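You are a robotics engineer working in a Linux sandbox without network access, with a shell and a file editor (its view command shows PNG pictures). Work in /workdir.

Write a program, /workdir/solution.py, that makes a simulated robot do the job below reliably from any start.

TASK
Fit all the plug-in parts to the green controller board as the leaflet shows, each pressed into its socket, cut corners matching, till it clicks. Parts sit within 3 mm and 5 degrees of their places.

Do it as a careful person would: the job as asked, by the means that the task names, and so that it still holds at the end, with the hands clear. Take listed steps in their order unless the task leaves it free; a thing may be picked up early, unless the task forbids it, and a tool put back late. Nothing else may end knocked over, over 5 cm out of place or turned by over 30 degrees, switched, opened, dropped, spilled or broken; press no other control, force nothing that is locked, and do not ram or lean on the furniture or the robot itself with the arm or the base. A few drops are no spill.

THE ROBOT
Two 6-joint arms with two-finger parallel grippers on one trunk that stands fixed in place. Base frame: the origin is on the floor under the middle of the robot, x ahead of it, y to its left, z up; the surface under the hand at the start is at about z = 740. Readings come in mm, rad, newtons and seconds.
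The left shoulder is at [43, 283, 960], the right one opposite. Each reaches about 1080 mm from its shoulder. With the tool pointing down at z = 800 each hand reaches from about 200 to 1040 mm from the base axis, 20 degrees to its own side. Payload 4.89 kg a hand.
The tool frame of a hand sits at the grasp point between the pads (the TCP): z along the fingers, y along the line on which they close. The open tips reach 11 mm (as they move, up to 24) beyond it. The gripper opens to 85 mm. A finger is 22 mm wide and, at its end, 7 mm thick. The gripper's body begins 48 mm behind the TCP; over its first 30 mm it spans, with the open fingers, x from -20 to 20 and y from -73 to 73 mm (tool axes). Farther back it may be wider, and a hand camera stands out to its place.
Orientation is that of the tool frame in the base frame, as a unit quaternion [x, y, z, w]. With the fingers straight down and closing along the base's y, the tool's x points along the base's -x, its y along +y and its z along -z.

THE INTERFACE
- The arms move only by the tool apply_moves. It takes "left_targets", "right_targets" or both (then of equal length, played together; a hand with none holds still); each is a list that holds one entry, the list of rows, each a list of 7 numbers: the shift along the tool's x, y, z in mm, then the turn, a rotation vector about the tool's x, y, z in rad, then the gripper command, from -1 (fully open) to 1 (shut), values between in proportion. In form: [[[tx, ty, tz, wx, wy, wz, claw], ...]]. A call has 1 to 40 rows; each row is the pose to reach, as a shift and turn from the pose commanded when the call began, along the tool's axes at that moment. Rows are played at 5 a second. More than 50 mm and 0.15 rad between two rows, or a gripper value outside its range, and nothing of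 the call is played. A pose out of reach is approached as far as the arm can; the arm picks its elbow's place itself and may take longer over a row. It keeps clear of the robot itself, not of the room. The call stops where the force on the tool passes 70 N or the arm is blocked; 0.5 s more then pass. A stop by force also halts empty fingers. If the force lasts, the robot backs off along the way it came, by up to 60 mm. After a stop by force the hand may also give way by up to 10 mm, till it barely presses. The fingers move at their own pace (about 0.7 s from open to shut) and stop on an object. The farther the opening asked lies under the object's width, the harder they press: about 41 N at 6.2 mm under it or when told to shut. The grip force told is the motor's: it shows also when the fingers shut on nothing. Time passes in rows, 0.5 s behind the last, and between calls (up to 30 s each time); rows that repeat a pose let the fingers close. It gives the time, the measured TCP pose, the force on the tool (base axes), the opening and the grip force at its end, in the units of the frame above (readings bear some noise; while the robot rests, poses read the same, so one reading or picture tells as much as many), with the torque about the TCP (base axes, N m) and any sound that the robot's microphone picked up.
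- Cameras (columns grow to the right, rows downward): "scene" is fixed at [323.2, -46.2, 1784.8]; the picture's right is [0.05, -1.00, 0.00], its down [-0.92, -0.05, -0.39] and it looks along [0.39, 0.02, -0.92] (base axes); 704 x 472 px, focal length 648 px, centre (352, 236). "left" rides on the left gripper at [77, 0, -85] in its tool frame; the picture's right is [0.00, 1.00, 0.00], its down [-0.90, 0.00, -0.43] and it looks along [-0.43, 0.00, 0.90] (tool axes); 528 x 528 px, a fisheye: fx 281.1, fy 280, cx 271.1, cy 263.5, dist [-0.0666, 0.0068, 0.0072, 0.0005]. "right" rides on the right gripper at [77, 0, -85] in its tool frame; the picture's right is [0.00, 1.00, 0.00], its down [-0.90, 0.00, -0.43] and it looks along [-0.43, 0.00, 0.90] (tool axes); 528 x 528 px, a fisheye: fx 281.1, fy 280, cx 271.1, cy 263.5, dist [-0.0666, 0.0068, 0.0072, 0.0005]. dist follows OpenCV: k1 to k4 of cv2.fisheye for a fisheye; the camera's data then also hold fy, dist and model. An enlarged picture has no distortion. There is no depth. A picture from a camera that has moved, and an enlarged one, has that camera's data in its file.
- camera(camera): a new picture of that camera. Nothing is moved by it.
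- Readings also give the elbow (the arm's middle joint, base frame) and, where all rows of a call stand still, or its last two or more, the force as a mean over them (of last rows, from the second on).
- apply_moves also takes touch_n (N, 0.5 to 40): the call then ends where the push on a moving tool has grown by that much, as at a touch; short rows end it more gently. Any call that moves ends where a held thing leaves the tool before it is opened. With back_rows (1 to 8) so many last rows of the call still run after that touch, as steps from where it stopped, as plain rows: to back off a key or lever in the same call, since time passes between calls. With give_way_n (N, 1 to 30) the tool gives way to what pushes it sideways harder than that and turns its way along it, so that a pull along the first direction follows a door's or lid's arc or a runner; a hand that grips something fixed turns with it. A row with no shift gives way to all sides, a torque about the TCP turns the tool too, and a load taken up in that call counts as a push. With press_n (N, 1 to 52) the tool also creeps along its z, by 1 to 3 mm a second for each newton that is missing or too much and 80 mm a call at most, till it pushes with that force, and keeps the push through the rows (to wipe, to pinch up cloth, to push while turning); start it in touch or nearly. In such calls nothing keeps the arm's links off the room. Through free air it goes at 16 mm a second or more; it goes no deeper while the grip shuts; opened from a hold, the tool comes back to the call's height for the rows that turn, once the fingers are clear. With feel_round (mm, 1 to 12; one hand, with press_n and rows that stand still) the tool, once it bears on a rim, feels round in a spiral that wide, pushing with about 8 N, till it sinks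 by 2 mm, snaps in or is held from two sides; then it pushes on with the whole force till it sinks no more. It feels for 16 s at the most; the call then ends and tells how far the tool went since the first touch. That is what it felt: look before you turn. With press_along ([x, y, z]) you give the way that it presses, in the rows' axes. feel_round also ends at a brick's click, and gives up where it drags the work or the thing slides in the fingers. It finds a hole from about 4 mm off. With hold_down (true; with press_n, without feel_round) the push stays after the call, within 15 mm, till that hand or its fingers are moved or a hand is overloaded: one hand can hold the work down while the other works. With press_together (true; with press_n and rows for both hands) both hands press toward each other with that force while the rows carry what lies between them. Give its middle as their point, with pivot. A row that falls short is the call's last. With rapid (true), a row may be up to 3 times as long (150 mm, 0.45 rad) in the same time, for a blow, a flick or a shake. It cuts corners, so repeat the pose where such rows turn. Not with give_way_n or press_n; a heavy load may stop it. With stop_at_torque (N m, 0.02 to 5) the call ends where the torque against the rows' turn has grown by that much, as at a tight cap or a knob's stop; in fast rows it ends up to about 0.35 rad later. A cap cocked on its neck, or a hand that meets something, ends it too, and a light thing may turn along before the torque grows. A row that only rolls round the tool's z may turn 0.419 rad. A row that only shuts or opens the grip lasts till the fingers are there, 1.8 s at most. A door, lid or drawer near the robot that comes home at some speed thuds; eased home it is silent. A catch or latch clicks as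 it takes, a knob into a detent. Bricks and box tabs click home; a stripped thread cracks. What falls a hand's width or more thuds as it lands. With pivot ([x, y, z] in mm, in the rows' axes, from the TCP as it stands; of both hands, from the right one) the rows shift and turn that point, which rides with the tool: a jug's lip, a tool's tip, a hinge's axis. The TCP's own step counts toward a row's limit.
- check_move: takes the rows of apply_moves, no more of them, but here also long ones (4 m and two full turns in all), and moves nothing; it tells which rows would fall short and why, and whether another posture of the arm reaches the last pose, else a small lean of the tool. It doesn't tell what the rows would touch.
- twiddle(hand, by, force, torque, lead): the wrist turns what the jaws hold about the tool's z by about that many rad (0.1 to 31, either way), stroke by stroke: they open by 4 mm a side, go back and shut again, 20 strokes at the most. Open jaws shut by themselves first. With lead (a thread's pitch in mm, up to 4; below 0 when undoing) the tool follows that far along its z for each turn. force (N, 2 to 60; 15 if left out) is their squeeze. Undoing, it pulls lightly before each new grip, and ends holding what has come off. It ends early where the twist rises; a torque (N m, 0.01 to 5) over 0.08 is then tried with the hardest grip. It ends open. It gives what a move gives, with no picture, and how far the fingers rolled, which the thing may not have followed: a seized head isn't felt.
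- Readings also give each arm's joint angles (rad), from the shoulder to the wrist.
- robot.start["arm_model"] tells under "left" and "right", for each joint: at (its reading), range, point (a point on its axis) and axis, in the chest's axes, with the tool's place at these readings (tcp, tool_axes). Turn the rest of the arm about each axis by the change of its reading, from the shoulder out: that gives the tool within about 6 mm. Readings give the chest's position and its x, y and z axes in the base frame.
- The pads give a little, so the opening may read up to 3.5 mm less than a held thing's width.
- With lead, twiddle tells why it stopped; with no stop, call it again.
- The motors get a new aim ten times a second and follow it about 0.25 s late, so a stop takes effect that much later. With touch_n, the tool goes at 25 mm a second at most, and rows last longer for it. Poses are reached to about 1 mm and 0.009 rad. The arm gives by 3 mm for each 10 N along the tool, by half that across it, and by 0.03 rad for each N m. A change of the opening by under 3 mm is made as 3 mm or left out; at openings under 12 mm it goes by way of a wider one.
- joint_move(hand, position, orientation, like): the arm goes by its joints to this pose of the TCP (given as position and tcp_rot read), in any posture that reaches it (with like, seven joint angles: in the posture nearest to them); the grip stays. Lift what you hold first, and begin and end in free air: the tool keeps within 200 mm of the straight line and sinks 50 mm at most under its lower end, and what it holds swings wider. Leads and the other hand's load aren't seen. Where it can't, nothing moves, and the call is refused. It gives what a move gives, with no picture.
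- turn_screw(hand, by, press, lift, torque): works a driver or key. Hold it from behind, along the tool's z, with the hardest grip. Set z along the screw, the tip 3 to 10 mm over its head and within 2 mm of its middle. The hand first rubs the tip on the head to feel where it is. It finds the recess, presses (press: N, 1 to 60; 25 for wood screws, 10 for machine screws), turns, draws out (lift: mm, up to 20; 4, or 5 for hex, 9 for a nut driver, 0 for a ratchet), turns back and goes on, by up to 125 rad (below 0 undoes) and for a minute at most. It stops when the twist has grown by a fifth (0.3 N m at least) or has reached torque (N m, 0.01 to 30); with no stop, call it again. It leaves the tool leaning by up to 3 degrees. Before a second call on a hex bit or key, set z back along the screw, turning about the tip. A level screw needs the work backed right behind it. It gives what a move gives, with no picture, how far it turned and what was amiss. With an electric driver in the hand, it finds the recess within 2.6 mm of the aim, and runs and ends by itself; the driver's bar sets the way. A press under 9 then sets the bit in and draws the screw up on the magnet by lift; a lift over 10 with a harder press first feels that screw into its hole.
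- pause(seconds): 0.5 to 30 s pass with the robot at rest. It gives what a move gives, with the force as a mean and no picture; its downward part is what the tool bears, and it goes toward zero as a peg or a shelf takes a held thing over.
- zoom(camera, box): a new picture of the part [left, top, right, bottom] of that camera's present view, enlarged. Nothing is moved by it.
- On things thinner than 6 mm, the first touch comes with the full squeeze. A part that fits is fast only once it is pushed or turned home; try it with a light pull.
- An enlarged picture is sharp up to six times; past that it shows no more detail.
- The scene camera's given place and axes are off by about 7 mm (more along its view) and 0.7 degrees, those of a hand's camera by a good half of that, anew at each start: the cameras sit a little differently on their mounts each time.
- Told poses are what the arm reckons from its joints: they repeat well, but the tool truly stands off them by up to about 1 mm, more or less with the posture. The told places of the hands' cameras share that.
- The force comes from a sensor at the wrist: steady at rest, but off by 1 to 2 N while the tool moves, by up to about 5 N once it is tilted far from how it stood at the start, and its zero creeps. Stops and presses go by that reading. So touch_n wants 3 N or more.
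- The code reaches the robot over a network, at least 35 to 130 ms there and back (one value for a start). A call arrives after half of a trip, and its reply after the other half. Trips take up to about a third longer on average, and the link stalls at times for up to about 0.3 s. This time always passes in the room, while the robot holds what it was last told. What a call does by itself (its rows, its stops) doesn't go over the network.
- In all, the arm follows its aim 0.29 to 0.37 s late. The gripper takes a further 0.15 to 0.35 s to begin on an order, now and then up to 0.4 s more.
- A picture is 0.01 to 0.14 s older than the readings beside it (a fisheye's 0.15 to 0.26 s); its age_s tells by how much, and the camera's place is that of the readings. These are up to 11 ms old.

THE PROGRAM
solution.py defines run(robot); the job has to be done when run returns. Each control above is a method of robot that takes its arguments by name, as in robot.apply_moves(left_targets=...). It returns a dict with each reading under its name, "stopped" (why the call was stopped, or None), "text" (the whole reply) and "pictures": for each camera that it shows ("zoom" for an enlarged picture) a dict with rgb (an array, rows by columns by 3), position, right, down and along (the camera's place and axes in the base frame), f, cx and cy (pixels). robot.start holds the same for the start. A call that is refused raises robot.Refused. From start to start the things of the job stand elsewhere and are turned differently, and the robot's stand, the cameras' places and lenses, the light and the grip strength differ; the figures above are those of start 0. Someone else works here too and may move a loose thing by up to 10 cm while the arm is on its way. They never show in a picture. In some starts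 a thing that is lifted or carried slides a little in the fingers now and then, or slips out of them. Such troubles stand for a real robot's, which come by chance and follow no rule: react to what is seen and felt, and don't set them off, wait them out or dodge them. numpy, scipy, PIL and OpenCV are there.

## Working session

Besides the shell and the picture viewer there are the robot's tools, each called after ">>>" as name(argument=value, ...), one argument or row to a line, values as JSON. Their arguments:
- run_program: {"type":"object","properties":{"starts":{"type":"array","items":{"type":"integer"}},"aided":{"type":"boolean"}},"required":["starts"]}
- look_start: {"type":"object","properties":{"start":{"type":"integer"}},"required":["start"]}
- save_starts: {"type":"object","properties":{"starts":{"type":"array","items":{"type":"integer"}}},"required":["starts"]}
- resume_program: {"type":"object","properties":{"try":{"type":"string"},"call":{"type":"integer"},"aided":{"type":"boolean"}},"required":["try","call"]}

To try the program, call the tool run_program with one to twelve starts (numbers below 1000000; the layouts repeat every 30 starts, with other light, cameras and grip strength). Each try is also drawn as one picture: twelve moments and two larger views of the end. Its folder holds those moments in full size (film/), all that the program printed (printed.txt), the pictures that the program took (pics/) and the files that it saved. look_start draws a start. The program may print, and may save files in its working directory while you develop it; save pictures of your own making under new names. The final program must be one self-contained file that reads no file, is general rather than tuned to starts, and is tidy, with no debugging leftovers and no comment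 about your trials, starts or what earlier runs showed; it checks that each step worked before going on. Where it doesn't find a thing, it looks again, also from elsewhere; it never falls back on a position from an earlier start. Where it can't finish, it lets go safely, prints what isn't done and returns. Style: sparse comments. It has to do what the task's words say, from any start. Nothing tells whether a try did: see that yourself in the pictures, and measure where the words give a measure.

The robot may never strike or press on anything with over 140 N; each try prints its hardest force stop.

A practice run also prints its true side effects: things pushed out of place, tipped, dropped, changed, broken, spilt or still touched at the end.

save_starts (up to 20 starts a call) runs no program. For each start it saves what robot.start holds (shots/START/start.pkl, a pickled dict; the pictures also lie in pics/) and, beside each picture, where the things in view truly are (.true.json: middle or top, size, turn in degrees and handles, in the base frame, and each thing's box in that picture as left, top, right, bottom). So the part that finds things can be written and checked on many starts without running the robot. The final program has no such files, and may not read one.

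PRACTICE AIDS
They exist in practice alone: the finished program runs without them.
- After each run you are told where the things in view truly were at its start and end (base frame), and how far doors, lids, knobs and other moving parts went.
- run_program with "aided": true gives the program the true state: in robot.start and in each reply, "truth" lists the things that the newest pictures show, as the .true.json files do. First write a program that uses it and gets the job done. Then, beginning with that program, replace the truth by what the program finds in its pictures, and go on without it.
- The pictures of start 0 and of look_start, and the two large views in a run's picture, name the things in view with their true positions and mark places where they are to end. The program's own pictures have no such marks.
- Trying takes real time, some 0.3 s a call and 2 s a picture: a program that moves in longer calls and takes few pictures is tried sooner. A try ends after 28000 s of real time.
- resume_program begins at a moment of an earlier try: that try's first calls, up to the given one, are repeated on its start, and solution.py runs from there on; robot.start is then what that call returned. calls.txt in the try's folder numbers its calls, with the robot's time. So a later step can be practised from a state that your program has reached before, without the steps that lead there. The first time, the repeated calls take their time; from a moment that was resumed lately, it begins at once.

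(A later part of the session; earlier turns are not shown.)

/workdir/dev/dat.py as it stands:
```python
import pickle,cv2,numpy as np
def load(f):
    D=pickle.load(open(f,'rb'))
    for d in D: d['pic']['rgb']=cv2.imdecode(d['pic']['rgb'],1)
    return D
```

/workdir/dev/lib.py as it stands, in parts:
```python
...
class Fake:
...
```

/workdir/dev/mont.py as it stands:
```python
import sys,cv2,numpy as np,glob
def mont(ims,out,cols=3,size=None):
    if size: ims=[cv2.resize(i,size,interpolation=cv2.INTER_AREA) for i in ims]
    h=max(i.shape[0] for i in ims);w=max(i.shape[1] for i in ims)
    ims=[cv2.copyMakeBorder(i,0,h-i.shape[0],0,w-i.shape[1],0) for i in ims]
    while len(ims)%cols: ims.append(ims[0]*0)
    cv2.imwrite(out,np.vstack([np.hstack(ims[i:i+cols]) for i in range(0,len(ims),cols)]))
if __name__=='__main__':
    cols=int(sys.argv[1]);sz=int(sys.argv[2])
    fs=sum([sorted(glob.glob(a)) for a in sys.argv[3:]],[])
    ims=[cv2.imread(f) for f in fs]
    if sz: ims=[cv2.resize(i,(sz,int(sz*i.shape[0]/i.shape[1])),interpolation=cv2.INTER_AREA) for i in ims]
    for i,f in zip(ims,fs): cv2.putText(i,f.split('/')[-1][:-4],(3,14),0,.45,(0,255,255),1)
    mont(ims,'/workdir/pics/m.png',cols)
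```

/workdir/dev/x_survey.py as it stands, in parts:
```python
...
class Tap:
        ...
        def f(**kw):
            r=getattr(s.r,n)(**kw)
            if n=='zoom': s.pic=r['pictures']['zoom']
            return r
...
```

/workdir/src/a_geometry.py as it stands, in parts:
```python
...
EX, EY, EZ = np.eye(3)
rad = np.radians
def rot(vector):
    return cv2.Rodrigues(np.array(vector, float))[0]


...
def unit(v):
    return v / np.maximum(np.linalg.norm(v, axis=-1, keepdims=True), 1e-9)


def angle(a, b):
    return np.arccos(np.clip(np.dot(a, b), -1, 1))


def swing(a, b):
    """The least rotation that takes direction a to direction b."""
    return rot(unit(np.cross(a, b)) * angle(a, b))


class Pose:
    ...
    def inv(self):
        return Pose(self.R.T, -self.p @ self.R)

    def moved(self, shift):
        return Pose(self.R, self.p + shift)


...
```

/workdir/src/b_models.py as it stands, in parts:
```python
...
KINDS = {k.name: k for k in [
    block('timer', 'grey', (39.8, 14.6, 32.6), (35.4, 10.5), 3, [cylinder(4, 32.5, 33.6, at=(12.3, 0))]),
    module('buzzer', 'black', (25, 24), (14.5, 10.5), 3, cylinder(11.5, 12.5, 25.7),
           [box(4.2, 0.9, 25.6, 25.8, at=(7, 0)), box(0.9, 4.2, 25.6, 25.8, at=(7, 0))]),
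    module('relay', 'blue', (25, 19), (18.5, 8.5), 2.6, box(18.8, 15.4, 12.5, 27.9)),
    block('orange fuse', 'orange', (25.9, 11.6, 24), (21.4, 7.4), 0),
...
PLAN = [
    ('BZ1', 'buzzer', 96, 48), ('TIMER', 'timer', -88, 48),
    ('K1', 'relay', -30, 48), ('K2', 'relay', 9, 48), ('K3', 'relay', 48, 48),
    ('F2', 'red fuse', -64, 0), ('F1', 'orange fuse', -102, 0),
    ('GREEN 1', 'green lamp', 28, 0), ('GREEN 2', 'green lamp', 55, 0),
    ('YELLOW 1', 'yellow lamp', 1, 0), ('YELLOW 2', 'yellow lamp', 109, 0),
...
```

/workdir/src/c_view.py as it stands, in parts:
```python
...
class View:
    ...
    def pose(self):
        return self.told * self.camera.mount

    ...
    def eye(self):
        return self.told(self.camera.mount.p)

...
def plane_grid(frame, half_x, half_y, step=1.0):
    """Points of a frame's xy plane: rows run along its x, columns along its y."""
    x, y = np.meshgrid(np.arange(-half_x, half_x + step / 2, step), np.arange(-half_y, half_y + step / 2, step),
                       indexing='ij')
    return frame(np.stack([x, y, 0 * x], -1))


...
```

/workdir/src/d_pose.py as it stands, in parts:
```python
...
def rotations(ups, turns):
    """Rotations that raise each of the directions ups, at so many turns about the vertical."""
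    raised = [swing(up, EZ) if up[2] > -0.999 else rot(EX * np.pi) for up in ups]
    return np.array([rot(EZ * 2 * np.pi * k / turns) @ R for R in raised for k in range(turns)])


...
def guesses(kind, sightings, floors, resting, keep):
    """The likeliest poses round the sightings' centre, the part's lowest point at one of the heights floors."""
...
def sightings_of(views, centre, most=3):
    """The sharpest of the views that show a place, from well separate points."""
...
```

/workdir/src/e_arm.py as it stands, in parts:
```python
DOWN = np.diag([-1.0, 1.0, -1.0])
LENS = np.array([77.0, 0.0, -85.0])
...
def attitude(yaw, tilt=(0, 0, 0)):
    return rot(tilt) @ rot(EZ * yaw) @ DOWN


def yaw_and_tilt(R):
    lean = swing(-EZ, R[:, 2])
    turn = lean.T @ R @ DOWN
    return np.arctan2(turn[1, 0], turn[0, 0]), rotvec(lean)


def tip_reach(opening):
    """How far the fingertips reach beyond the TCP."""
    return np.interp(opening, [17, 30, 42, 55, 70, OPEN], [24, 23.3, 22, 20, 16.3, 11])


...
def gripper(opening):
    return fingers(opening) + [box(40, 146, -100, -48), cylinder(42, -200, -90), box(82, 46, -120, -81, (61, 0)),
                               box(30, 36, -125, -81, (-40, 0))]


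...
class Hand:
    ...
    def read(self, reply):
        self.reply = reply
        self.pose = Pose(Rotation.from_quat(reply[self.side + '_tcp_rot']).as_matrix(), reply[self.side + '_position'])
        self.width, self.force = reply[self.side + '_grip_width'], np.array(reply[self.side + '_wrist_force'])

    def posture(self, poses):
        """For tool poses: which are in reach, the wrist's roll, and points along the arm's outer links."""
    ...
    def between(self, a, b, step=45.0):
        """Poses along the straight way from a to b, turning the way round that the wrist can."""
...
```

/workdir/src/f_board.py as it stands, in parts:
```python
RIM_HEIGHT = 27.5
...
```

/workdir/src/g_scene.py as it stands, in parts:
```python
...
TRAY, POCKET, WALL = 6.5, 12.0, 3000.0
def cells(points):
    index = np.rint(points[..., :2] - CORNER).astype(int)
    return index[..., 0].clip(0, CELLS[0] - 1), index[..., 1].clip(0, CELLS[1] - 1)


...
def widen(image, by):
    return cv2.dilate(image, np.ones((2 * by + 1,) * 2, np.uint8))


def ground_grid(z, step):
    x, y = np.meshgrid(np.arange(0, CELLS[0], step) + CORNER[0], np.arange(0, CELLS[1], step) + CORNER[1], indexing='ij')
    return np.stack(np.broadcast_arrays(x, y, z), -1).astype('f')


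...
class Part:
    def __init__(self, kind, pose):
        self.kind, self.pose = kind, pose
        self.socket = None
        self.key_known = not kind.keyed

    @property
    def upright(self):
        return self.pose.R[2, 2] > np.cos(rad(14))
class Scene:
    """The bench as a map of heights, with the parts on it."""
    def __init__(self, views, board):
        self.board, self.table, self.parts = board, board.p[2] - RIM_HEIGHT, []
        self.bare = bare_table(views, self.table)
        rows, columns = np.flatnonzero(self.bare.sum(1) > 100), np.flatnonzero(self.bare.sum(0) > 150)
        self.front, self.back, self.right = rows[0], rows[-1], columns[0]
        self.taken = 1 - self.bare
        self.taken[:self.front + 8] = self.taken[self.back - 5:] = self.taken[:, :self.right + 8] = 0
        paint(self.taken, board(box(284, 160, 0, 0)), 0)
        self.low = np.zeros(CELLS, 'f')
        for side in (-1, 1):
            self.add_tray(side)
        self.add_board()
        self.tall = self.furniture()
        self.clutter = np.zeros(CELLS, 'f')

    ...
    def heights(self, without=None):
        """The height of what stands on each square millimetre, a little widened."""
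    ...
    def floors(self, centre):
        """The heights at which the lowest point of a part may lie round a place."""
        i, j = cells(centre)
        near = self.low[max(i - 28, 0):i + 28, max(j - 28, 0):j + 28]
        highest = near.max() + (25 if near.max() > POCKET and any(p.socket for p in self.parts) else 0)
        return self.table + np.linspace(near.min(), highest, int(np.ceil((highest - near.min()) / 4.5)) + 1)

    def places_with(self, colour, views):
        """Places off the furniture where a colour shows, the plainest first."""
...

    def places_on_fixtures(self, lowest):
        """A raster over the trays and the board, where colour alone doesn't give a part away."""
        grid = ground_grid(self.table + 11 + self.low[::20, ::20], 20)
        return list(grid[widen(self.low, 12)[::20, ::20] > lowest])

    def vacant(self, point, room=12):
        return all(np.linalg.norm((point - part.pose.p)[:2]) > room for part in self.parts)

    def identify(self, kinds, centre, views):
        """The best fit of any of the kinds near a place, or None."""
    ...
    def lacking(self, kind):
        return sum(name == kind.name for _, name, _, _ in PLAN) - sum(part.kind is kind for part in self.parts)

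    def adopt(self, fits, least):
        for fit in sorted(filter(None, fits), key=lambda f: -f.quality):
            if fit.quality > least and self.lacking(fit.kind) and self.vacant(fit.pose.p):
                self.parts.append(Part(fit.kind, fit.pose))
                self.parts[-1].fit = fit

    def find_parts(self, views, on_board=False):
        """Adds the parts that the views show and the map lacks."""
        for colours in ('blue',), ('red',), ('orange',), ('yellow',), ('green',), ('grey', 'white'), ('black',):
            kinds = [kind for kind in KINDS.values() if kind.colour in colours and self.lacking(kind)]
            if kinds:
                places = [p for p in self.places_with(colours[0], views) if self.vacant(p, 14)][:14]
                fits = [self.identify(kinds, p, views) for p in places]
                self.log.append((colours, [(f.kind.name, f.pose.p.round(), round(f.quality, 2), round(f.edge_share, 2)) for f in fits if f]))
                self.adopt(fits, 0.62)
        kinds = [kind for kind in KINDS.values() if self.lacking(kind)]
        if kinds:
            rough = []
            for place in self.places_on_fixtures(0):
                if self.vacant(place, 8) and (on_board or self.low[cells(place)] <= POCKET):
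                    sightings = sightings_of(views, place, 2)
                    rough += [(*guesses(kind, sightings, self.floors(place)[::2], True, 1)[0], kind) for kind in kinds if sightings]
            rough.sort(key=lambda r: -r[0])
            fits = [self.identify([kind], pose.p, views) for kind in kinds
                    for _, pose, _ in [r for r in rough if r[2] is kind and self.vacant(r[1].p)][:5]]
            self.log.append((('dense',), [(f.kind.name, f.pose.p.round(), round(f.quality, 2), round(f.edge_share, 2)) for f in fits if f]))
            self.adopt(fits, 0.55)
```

View /workdir/pics/m.png

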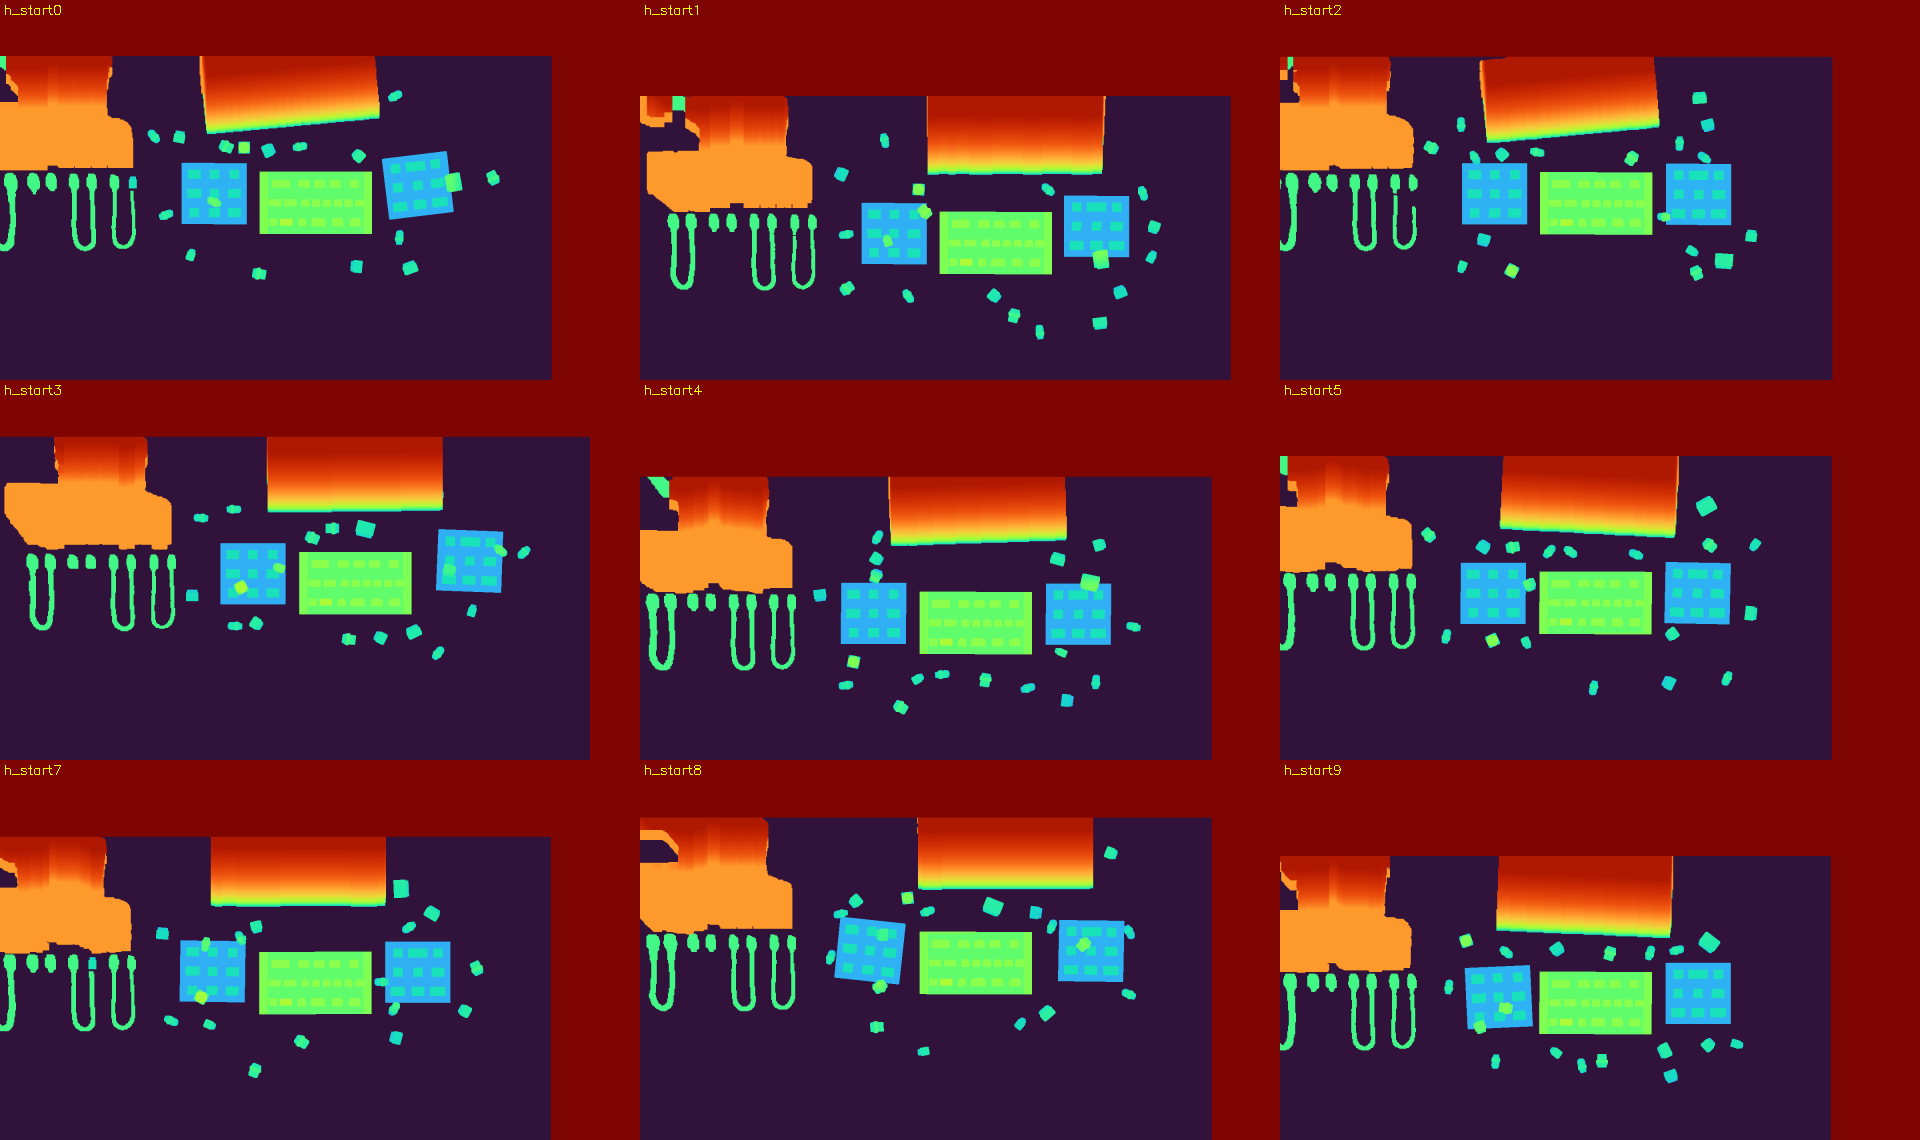

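```bash
cd /workdir; python3 - <<'E'
s=open('src/g_scene.py').read()
i=s.index("    def adopt(self")
s=s[:i]+'''    def adopt(self, fits, least):
        for fit in sorted(filter(None, fits), key=lambda f: -f.quality):
            doubted = any(kind is fit.kind and np.linalg.norm(place - fit.pose.p) < 10 for kind, place in self.false_finds)
            if fit.quality > least + 0.3 * doubted and self.lacking(fit.kind) and self.vacant(fit.pose.p):
                self.parts.append(Part(fit.kind, fit.pose))

    def find_parts(self, views, on_board=False):
        """Adds the parts that the views show and the map lacks."""
        fits = []
        for colours in ('blue',), ('red',), ('orange',), ('yellow',), ('green',), ('grey', 'white'), ('black',):
            kinds = [kind for kind in KINDS.values() if kind.colour in colours]
            if any(map(self.lacking, kinds)):
                for place in self.places_with(colours[0], views)[:24]:
                    if self.vacant(place, 14) and (on_board or self.low[cells(place)] <= POCKET):
                        fits.append(self.identify(kinds, place, views))
                self.adopt(fits, 0.8)
        kinds = [kind for kind in KINDS.values() if self.lacking(kind) and kind.colour in ('grey', 'white', 'black', 'green')]
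        rough = []
        for place in self.places_on_fixtures() if kinds else ():
            if self.vacant(place, 8) and (on_board or self.low[cells(place)] <= POCKET):
                sightings = sightings_of(views, place, 2)
                rough += [(*guesses(kind, sightings, self.floors(place)[::2], True, 1)[0], kind) for kind in kinds if sightings]
        rough.sort(key=lambda r: -r[0])
        for kind in kinds:
            places = [pose.p for _, pose, which in rough if which is kind and self.vacant(pose.p)]
            fits += [self.identify([kind], place, views) for place in places[:5]]
        self.adopt(fits, 0.5)
'''
s=s.replace("def places_on_fixtures(self, lowest):","def places_on_fixtures(self):").replace("[::20, ::20] > lowest]","[::20, ::20] > 0]")
s=s.replace("""        self.board, self.table, self.parts = board, board.p[2] - RIM_HEIGHT, []
""","""        self.board, self.table = board, board.p[2] - RIM_HEIGHT
        self.parts, self.false_finds = [], []
""")
s=s.replace("""        self.socket = None
        self.key_known = not kind.keyed
""","""        self.socket = None
        self.views, self.examined_by = [], None
        self.key_known = not kind.keyed
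        self.failures = 0
""")
open('src/g_scene.py','w').write(s)
E
cat > src/h_plan.py <<'E'


PARK = {'left': Pose(DOWN, (330, 470, 1090)), 'right': Pose(DOWN, (300, -330, 1090))}
STEEPEST = rad(58)
LINK_RADII = np.array([62, 66, 74, 62, 58, 58, 62, 80])
BALL = unit(np.array([(x, y, z) for x in (-1, 0, 1) for y in (-1, 0, 1) for z in (-1, 0, 1) if x or y or z], float))


def surface(vertices, step):
    points = []
    for a, b, c in vertices[ConvexHull(vertices).simplices]:
        n = int(max(np.linalg.norm(a - b), np.linalg.norm(b - c), np.linalg.norm(c - a)) / step) + 1
        points += [a + ((b - a) * i + (c - a) * j) / n for i in range(n + 1) for j in range(n + 1 - i)]
    points = np.array(points)
    return np.vstack([vertices, points[np.unique((points / step).round(), axis=0, return_index=True)[1]]])


@cache
def gripper_points(opening):
    """Points on the gripper at a whole-numbered opening, and the room that each needs below it."""
    points = np.vstack([surface(solid, 4 if solid[:, 2].max() > 0 else 11) for solid in gripper(opening)]).astype('f')
    return points, np.where(points[:, 2] > tip_reach(opening) - 39, 1.5, 7).astype('f')


@cache
def chords(kind, axis):
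    """Points across one of a part's axes, and where the part begins and ends along that axis at each."""
    along = np.eye(3)[axis]
    points = plane_grid(Pose(swing(EZ, along), np.zeros(3)), 21, 21, 0.75).reshape(-1, 3)
    begin, end = np.full(len(points), np.inf), np.full(len(points), -np.inf)
    for planes in kind.hulls:
        rate = np.where(np.abs(planes[:, axis]) < 1e-4, 1e-9, planes[:, axis])
        t = -(points @ planes[:, :3].T + planes[:, 3]) / rate
        enter, leave = t[:, rate < 0].max(1), t[:, rate > 0].min(1)
        begin = np.where(enter < leave, np.minimum(begin, enter), begin)
        end = np.where(enter < leave, np.maximum(end, leave), end)
    hit = begin < end
    return points[hit], begin[hit], end[hit]


class Grasp:
    """The tool's pose in a part's frame, the width that the fingers close on, and how firm that hold is."""

    def __init__(self, R, tip, width, span, firmness):
        self.pose = Pose(R, tip - R[:, 2] * tip_reach(width))
        self.width, self.span, self.firmness = width, span, firmness


@cache
def grasps(kind, axis, turn, side):
    """The holds that close along an axis and come from turn degrees round it; side puts the camera left or right."""
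    points, begin, end = chords(kind, axis)
    closing = np.eye(3)[axis]
    approach = rot(closing * rad(turn)) @ (EY if axis == 2 else -EZ)
    across = np.cross(closing, approach)
    R = np.c_[across * side, closing * side, approach]
    found = []
    for shift in np.arange(-12, 13, 3.0):
        for depth in np.arange(-9, 15, 1.5):
            inset = np.minimum(11 - np.abs(points @ across - shift), depth - points @ approach)
            sure, maybe = inset > 1.2, inset > -1.2
            if sure.sum() < 30:
                continue
            low, high = begin[sure].min(), end[sure].max()
            if high - low < end[maybe].max() - begin[maybe].min() - 0.3:
                continue
            small, large = sorted((points[sure & (begin < low + 0.2)], points[sure & (end > high - 0.2)]), key=len)
            if len(large) < 12 or np.linalg.norm(small.mean(0) - large.mean(0)) > 3.5:
                continue
            narrow, wide = np.sqrt(12 * np.linalg.eigvalsh(np.cov(large.T))[1:].clip(0))
            firmness = min(wide, 14) + min(narrow, 8) + min(sure.sum() / 70, 5) - np.abs(shift) / 6 - 5 * (len(small) < 25)
            tip = across * shift + approach * depth + closing * (low + high) / 2
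            if wide > 6:
                found.append(Grasp(R, tip, high - low, 2 * np.abs(kind.corners[:, axis] - tip[axis]).max(), firmness))
    return sorted(found, key=lambda g: -g.firmness)


def fitting_grasp(kind, side):
    """From above, across the part's depth, just clear of the socket or of the part's own little board."""
    width = np.ptp(kind.solids[-1][1][:, 1])
    return Grasp(np.c_[-EX * side, EY * side, -EZ], EZ * (kind.shoulder + 2.5), width, width + 1, 20)


def way_out(pose):
    """As nearly upward as the tool can go without a finger meeting what is between them."""
    return unit(EZ - pose.R[:, 1] * pose.R[2, 1])


def leaning(R):
    return angle(R[:, 2], -EZ)


class Room:
    """Answers where a hand has room, with one of the parts, if any, taken out of the map."""

    def __init__(self, scene, without=None):
        self.scene, self.height = scene, scene.heights(without)
        self.roomy = widen(self.height, 8) + 8

    def admits(self, pose, opening, height=None, load=None):
        points, room = gripper_points(round(opening))
        if load is not None:
            points, room = np.vstack([points, load]), np.r_[room, np.zeros(len(load))]
        points = pose(points)
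        return bool((points[:, 2] - room > (self.height if height is None else height)[cells(points)]).all())

    def arm_clear(self, hand, poses):
        fine, roll, links = hand.posture(poses)
        points = links[:, :, None] + LINK_RADII[:, None, None] * BALL
        parked = PARK[hand.other.side]
        others = np.vstack([hand.other.posture([parked])[2][0], parked(np.outer([0, -100], EZ))])
        ours = np.vstack([links.reshape(-1, 3), *(q(np.outer([0, -100], EZ)) for q in poses)])
        return bool(fine.all() and (np.abs(np.diff(roll)) < 1).all() and (points[..., 2] > self.height[cells(points)]).all()
                    and np.linalg.norm(ours[:, None] - others, axis=2).min() > 175)

    def hover(self, pose, opening, load=None, least=30):
        """The lowest pose above a pose from which the hand may travel, or None."""
        for rise in range(least, 200, 10):
            above = pose.moved(way_out(pose) * min(rise, 25) + EZ * max(rise - 25, 0))
            if self.admits(above, opening, self.roomy, load):
                return above
        return None

    def route(self, hand, start, goal, opening, load=None):
        """Corners of a free way between two poses, or None."""
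        if not self.arm_clear(hand, [goal]):
            return None
        for pull in 0, 0.5, 1:
            for rise in 0, 40, 100, 180, 280:
                top = max(start.p[2], goal.p[2]) if pull or rise else 0
                top = min(top + rise, max(top, 1090))
                a, b = (q.moved(EZ * max(top - q.p[2], 0)) for q in (start, goal))
                middle = (a.p + b.p) / 2
                middle[:2] += pull * (np.array([500, 0.4 * hand.base[1]]) - middle[:2])
                corners = [a, Pose(a.R, middle), Pose(b.R, middle), b, goal] if pull else [a, b, goal]
                corners = [q for p, q in zip([start] + corners, corners) if np.abs(p.p - q.p).max() + np.abs(p.R - q.R).max() > 1e-6]
                poses = [q for p, n in zip([start] + corners, corners) for q in hand.between(p, n, 16)]
                if not poses or (self.arm_clear(hand, poses) and all(self.admits(q, opening, self.roomy - 3, load) for q in poses)):
                    return corners
        return None

    def vantage(self, hand, start, point, direction, distance):
        """A route to a pose from which the hand's camera sees a point from a direction, or None."""
        yaw = yaw_and_tilt(start.R)[0]
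        for farther in 1, 1.35, 1.9:
            for turn in rad([0, 45, -45, 90, -90, 135, -135, 180]):
                R = attitude(yaw + turn)
                sight = R @ unit(EZ - 0.06 * EX)
                R = rot(unit(np.cross(sight, -direction)) * max(angle(sight, -direction) - rad(20), 0)) @ R
                goal = Pose(R, point + direction * distance * farther - R @ LENS)
                if leaning(R) < STEEPEST and self.admits(goal, hand.opening, self.roomy):
                    corners = self.route(hand, start, goal, hand.opening)
                    if corners is not None:
                        return corners
        return None

    def spots(self, near):
        """Free places on the table to stand a part on, those nearest to a point first."""
        scene = self.scene
        free = (self.height[::4, ::4] < scene.table + 1) & (widen(scene.tall, 110)[::4, ::4] == 0)
        free[:(scene.front + 50) // 4] = False
        room = ndimage.distance_transform_edt(free) * 4
        places = ground_grid(scene.table, 4).astype(float)
        cost = np.linalg.norm(places - near, axis=2) + 5 * (55 - room).clip(0)
        cost[(room < 28) | (np.abs(places[..., 1] - scene.board.p[1]) > 380)] = np.inf
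        while np.isfinite(cost.min()):
            spot = places.reshape(-1, 3)[cost.argmin()]
            cost[np.linalg.norm(places - spot, axis=2) < 40] = np.inf
            yield spot

    def landing(self, hand, start, kind, grasp, up, near, tries=8):
        """Where the part held by a grasp can be put down with its direction up on top: (part's pose, hover, route)."""
        raised = rotations([up], 24)
        raised = sorted(raised, key=lambda R: -np.trace(start.R.T @ R @ grasp.pose.R))
        load = grasp.pose.inv()(kind.corners)
        for _, spot in zip(range(tries), self.spots(near)):
            for R in raised:
                rest = Pose(R, spot - EZ * (kind.corners @ R[2]).min())
                tool = rest * grasp.pose
                if self.arm_clear(hand, [tool]) and self.admits(tool.moved(EZ * 0.5), grasp.span + 10):
                    above = self.hover(tool, grasp.span + 10, load, 20)
                    corners = above and self.route(hand, start, above, grasp.width, load)
                    if corners is not None:
                        return rest, above, corners
        return None


class Plan:
    """How a hand takes a part; up is the part's direction that is to end on top, or None if it goes to its socket."""

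    def __init__(self, hand, part, grasp, opening, up, tilt):
        self.hand, self.part, self.grasp, self.opening, self.up, self.tilt = hand, part, grasp, opening, up, tilt

    @property
    def tool(self):
        return Pose(self.tilt @ self.part.pose.R, self.part.pose.p) * self.grasp.pose


def clears_table(kind, grasp, up):
    points, room = gripper_points(round(grasp.span + 10))
    return (grasp.pose(points) @ up - room).min() > (kind.corners @ up).min() + 0.7


def holds(room, part, ups, levelled):
    """Plans without a hand for taking a part and putting it down with one of the ups on top, the best first."""
    kind, found = part.kind, []
    for axis in range(3):
        closing = part.pose.R[:, axis]
        slope = abs(closing[2])
        if slope > 0.65 or (levelled and slope < 0.1):
            continue
        tilt = swing(closing, unit(closing * [1, 1, 1 - levelled]))
        for turn, side in ((turn, side) for turn in np.arange(0, 360, 7.5) for side in (1, -1)):
            approach = rot(np.eye(3)[axis] * rad(turn)) @ (EY if axis == 2 else -EZ)
            lean = angle(tilt @ part.pose.R @ approach, -EZ)
            up = min(ups, key=lambda u: angle(approach, -u) + 3 * abs(u[axis]))
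            if lean > STEEPEST or angle(approach, -up) > STEEPEST or abs(up[axis]) > 0.2:
                continue
            plans = (Plan(None, part, grasp, grasp.span + gap + 20 * levelled * slope, up, tilt)
                     for grasp in grasps(kind, axis, turn, side) for gap in (10, 5))
            for plan in plans:
                if (room.admits(plan.tool, plan.opening) and room.admits(plan.tool, plan.grasp.width + 3)
                        and clears_table(kind, plan.grasp, up)):
                    tight = plan.opening < plan.grasp.span + 6
                    found.append((plan.grasp.firmness - 3 * tight - 8 * max(lean, angle(approach, -up)), plan))
                    break
    return [(worth, plan) for worth, plan in sorted(found, key=lambda f: -f[0])]
E
cat > src/i_job.py <<'E'


class Mishap(Exception):
    """A step went wrong; the part has to be looked at anew."""


class Job:
    def __init__(self, robot):
        self.robot = robot
        self.hands = left, right = Hand(robot, 'left'), Hand(robot, 'right')
        left.other, right.other = right, left
        self.active = None
        self.scene = None
E
cd dev; cat >> lib.py <<'E'
def scene_of(n):
    P,d,b=pickle.load(open(f'/tmp/scene_start{n}.pkl','rb'));S=Scene.__new__(Scene);S.__dict__.update(d);S.board=Pose(*b);S.parts=[Part(KINDS[k],Pose(R,p)) for k,R,p in P]
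    st=pickle.load(open(f'/workdir/shots/{n}/start.pkl','rb'));H=[Hand(Fake(st),s) for s in('left','right')];H[0].other,H[1].other=H[1],H[0]
    return S,H
E
cat > t6.py <<'E'
from lib import *
for n in sys.argv[1:]:
    S,H=scene_of(n)
    for label,name,x,y in PLAN:
        P=[p for p in S.parts if p.kind.name==name]
        if not P: continue
        p=P[0];t0=time.time();room=Room(S,p);res=None
        hs=H if p.pose.p[1]>0 else H[::-1]
        for mode,ups,lev in(('stand',[EZ],0),('shift',p.kind.rests[:4],0),('level',p.kind.rests[:4],1)):
            L=holds(room,p,ups,lev);t1=time.time()
            for h in hs:
                for k,(w,pl) in enumerate(L):
                    load=pl.grasp.pose.inv()(p.kind.corners);ab=room.hover(pl.tool,pl.opening,load)
                    if ab is None or not room.arm_clear(h,[pl.tool,ab]) or room.route(h,PARK[h.side],ab,pl.opening) is None: continue
                    ld=room.landing(h,ab,p.kind,pl.grasp,pl.up,(p.pose.p+S.board.p)/2)
                    if ld: res=(mode,h.side,len(L),k,'w %.0f f %.0f width %.1f gap %.0f'%(w,pl.grasp.firmness,pl.grasp.width,pl.opening-pl.grasp.span),'lean %d cam%s'%(np.degrees(leaning(pl.tool.R)),'dn' if pl.tool.R[2,0]<0 else 'up'),ld[0].p[:2].round(),len(ld[2]));break
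                if res: break
            if res: break
        if n==sys.argv[1] or not res or res[0]!='stand' or res[1]!=hs[0].side or time.time()-t0>8: print(n,'%-16s'%name,p.pose.p.round(),res,'%.1f %.1f'%(t1-t0,time.time()-t1),flush=True)
        S.parts.remove(p)
E
export OMP_NUM_THREADS=1 OPENBLAS_NUM_THREADS=1; timeout 500 python3 t6.py 0
```

```text
0 buzzer           [801. 189. 752.] ('stand', 'left', 33, 0, 'w 20 f 20 width 25.0 gap 10', 'lean 0 camdn', array([532.,  96.]), 3) 1.6 0.2
0 timer            [ 713. -333.  752.] ('shift', 'right', 52, 0, 'w 26 f 27 width 39.8 gap 10', 'lean 8 camup', array([ 576., -264.]), 1) 1.8 0.1
0 relay            [485. 152. 749.] ('stand', 'left', 2, 0, 'w 8 f 16 width 18.8 gap 10', 'lean 51 camup', array([532.,  80.]), 1) 0.2 0.1
0 relay            [ 725. -433.  749.] ('stand', 'right', 2, 0, 'w 9 f 16 width 18.8 gap 10', 'lean 50 camup', array([ 576., -264.]), 1) 0.1 0.1
0 relay            [803. 234. 748.] ('stand', 'left', 1, 0, 'w 8 f 16 width 18.8 gap 10', 'lean 52 camup', array([556., 196.]), 3) 0.1 0.1
0 red fuse         [503. -92. 746.] ('stand', 'right', 3, 0, 'w 12 f 19 width 25.9 gap 10', 'lean 45 camup', array([532., -40.]), 1) 0.3 0.1
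0 orange fuse      [794. 128. 746.] ('stand', 'left', 2, 0, 'w 5 f 12 width 25.9 gap 10', 'lean 38 camdn', array([532.,  68.]), 3) 0.2 0.1
0 green lamp       [829. 415. 747.] ('shift', 'left', 20, 0, 'w 11 f 16 width 17.0 gap 10', 'lean 33 camdn', array([556., 212.]), 3) 1.5 0.2
0 green lamp       [803.  49. 748.] ('shift', 'left', 36, 0, 'w 18 f 18 width 17.0 gap 10', 'lean 3 camdn', array([532.,  28.]), 3) 0.6 0.1
0 yellow lamp      [665. 264. 754.] ('shift', 'left', 40, 0, 'w 10 f 11 width 31.4 gap 10', 'lean 7 camup', array([556., 196.]), 1) 1.2 0.1
0 yellow lamp      [ 929. -189.  747.] None 0.8 0.0
0 red lamp         [ 576. -199.  747.] ('shift', 'right', 49, 0, 'w 18 f 18 width 17.0 gap 10', 'lean 4 camdn', array([532., -96.]), 1) 1.1 0.1
0 red lamp         [633. 384. 748.] ('shift', 'left', 54, 0, 'w 18 f 18 width 17.0 gap 10', 'lean 3 camdn', array([556., 196.]), 1) 0.5 0.1
0 grey terminal    [ 500. -226.  747.] ('shift', 'right', 56, 0, 'w 27 f 27 width 30.4 gap 10', 'lean 0 camdn', array([ 532., -108.]), 1) 1.5 0.1
0 orange terminal  [533. 322. 748.] ('shift', 'left', 54, 0, 'w 27 f 27 width 15.2 gap 10', 'lean 0 camup', array([556., 196.]), 1) 1.3 0.1
0 coding block     [713. 467. 746.] ('stand', 'left', 3, 0, 'w 13 f 20 width 14.9 gap 10', 'lean 37 camdn', array([556., 240.]), 3) 0.2 0.1
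0 green terminal   [827. 351. 747.] ('stand', 'left', 4, 0, 'w 18 f 24 width 22.8 gap 10', 'lean 45 camup', array([556., 196.]), 3) 0.2 0.2
0 green terminal   [780. -97. 748.] ('stand', 'right', 1, 0, 'w 8 f 16 width 22.8 gap 10', 'lean 36 camdn', array([532., -44.]), 3) 0.1 0.1
```

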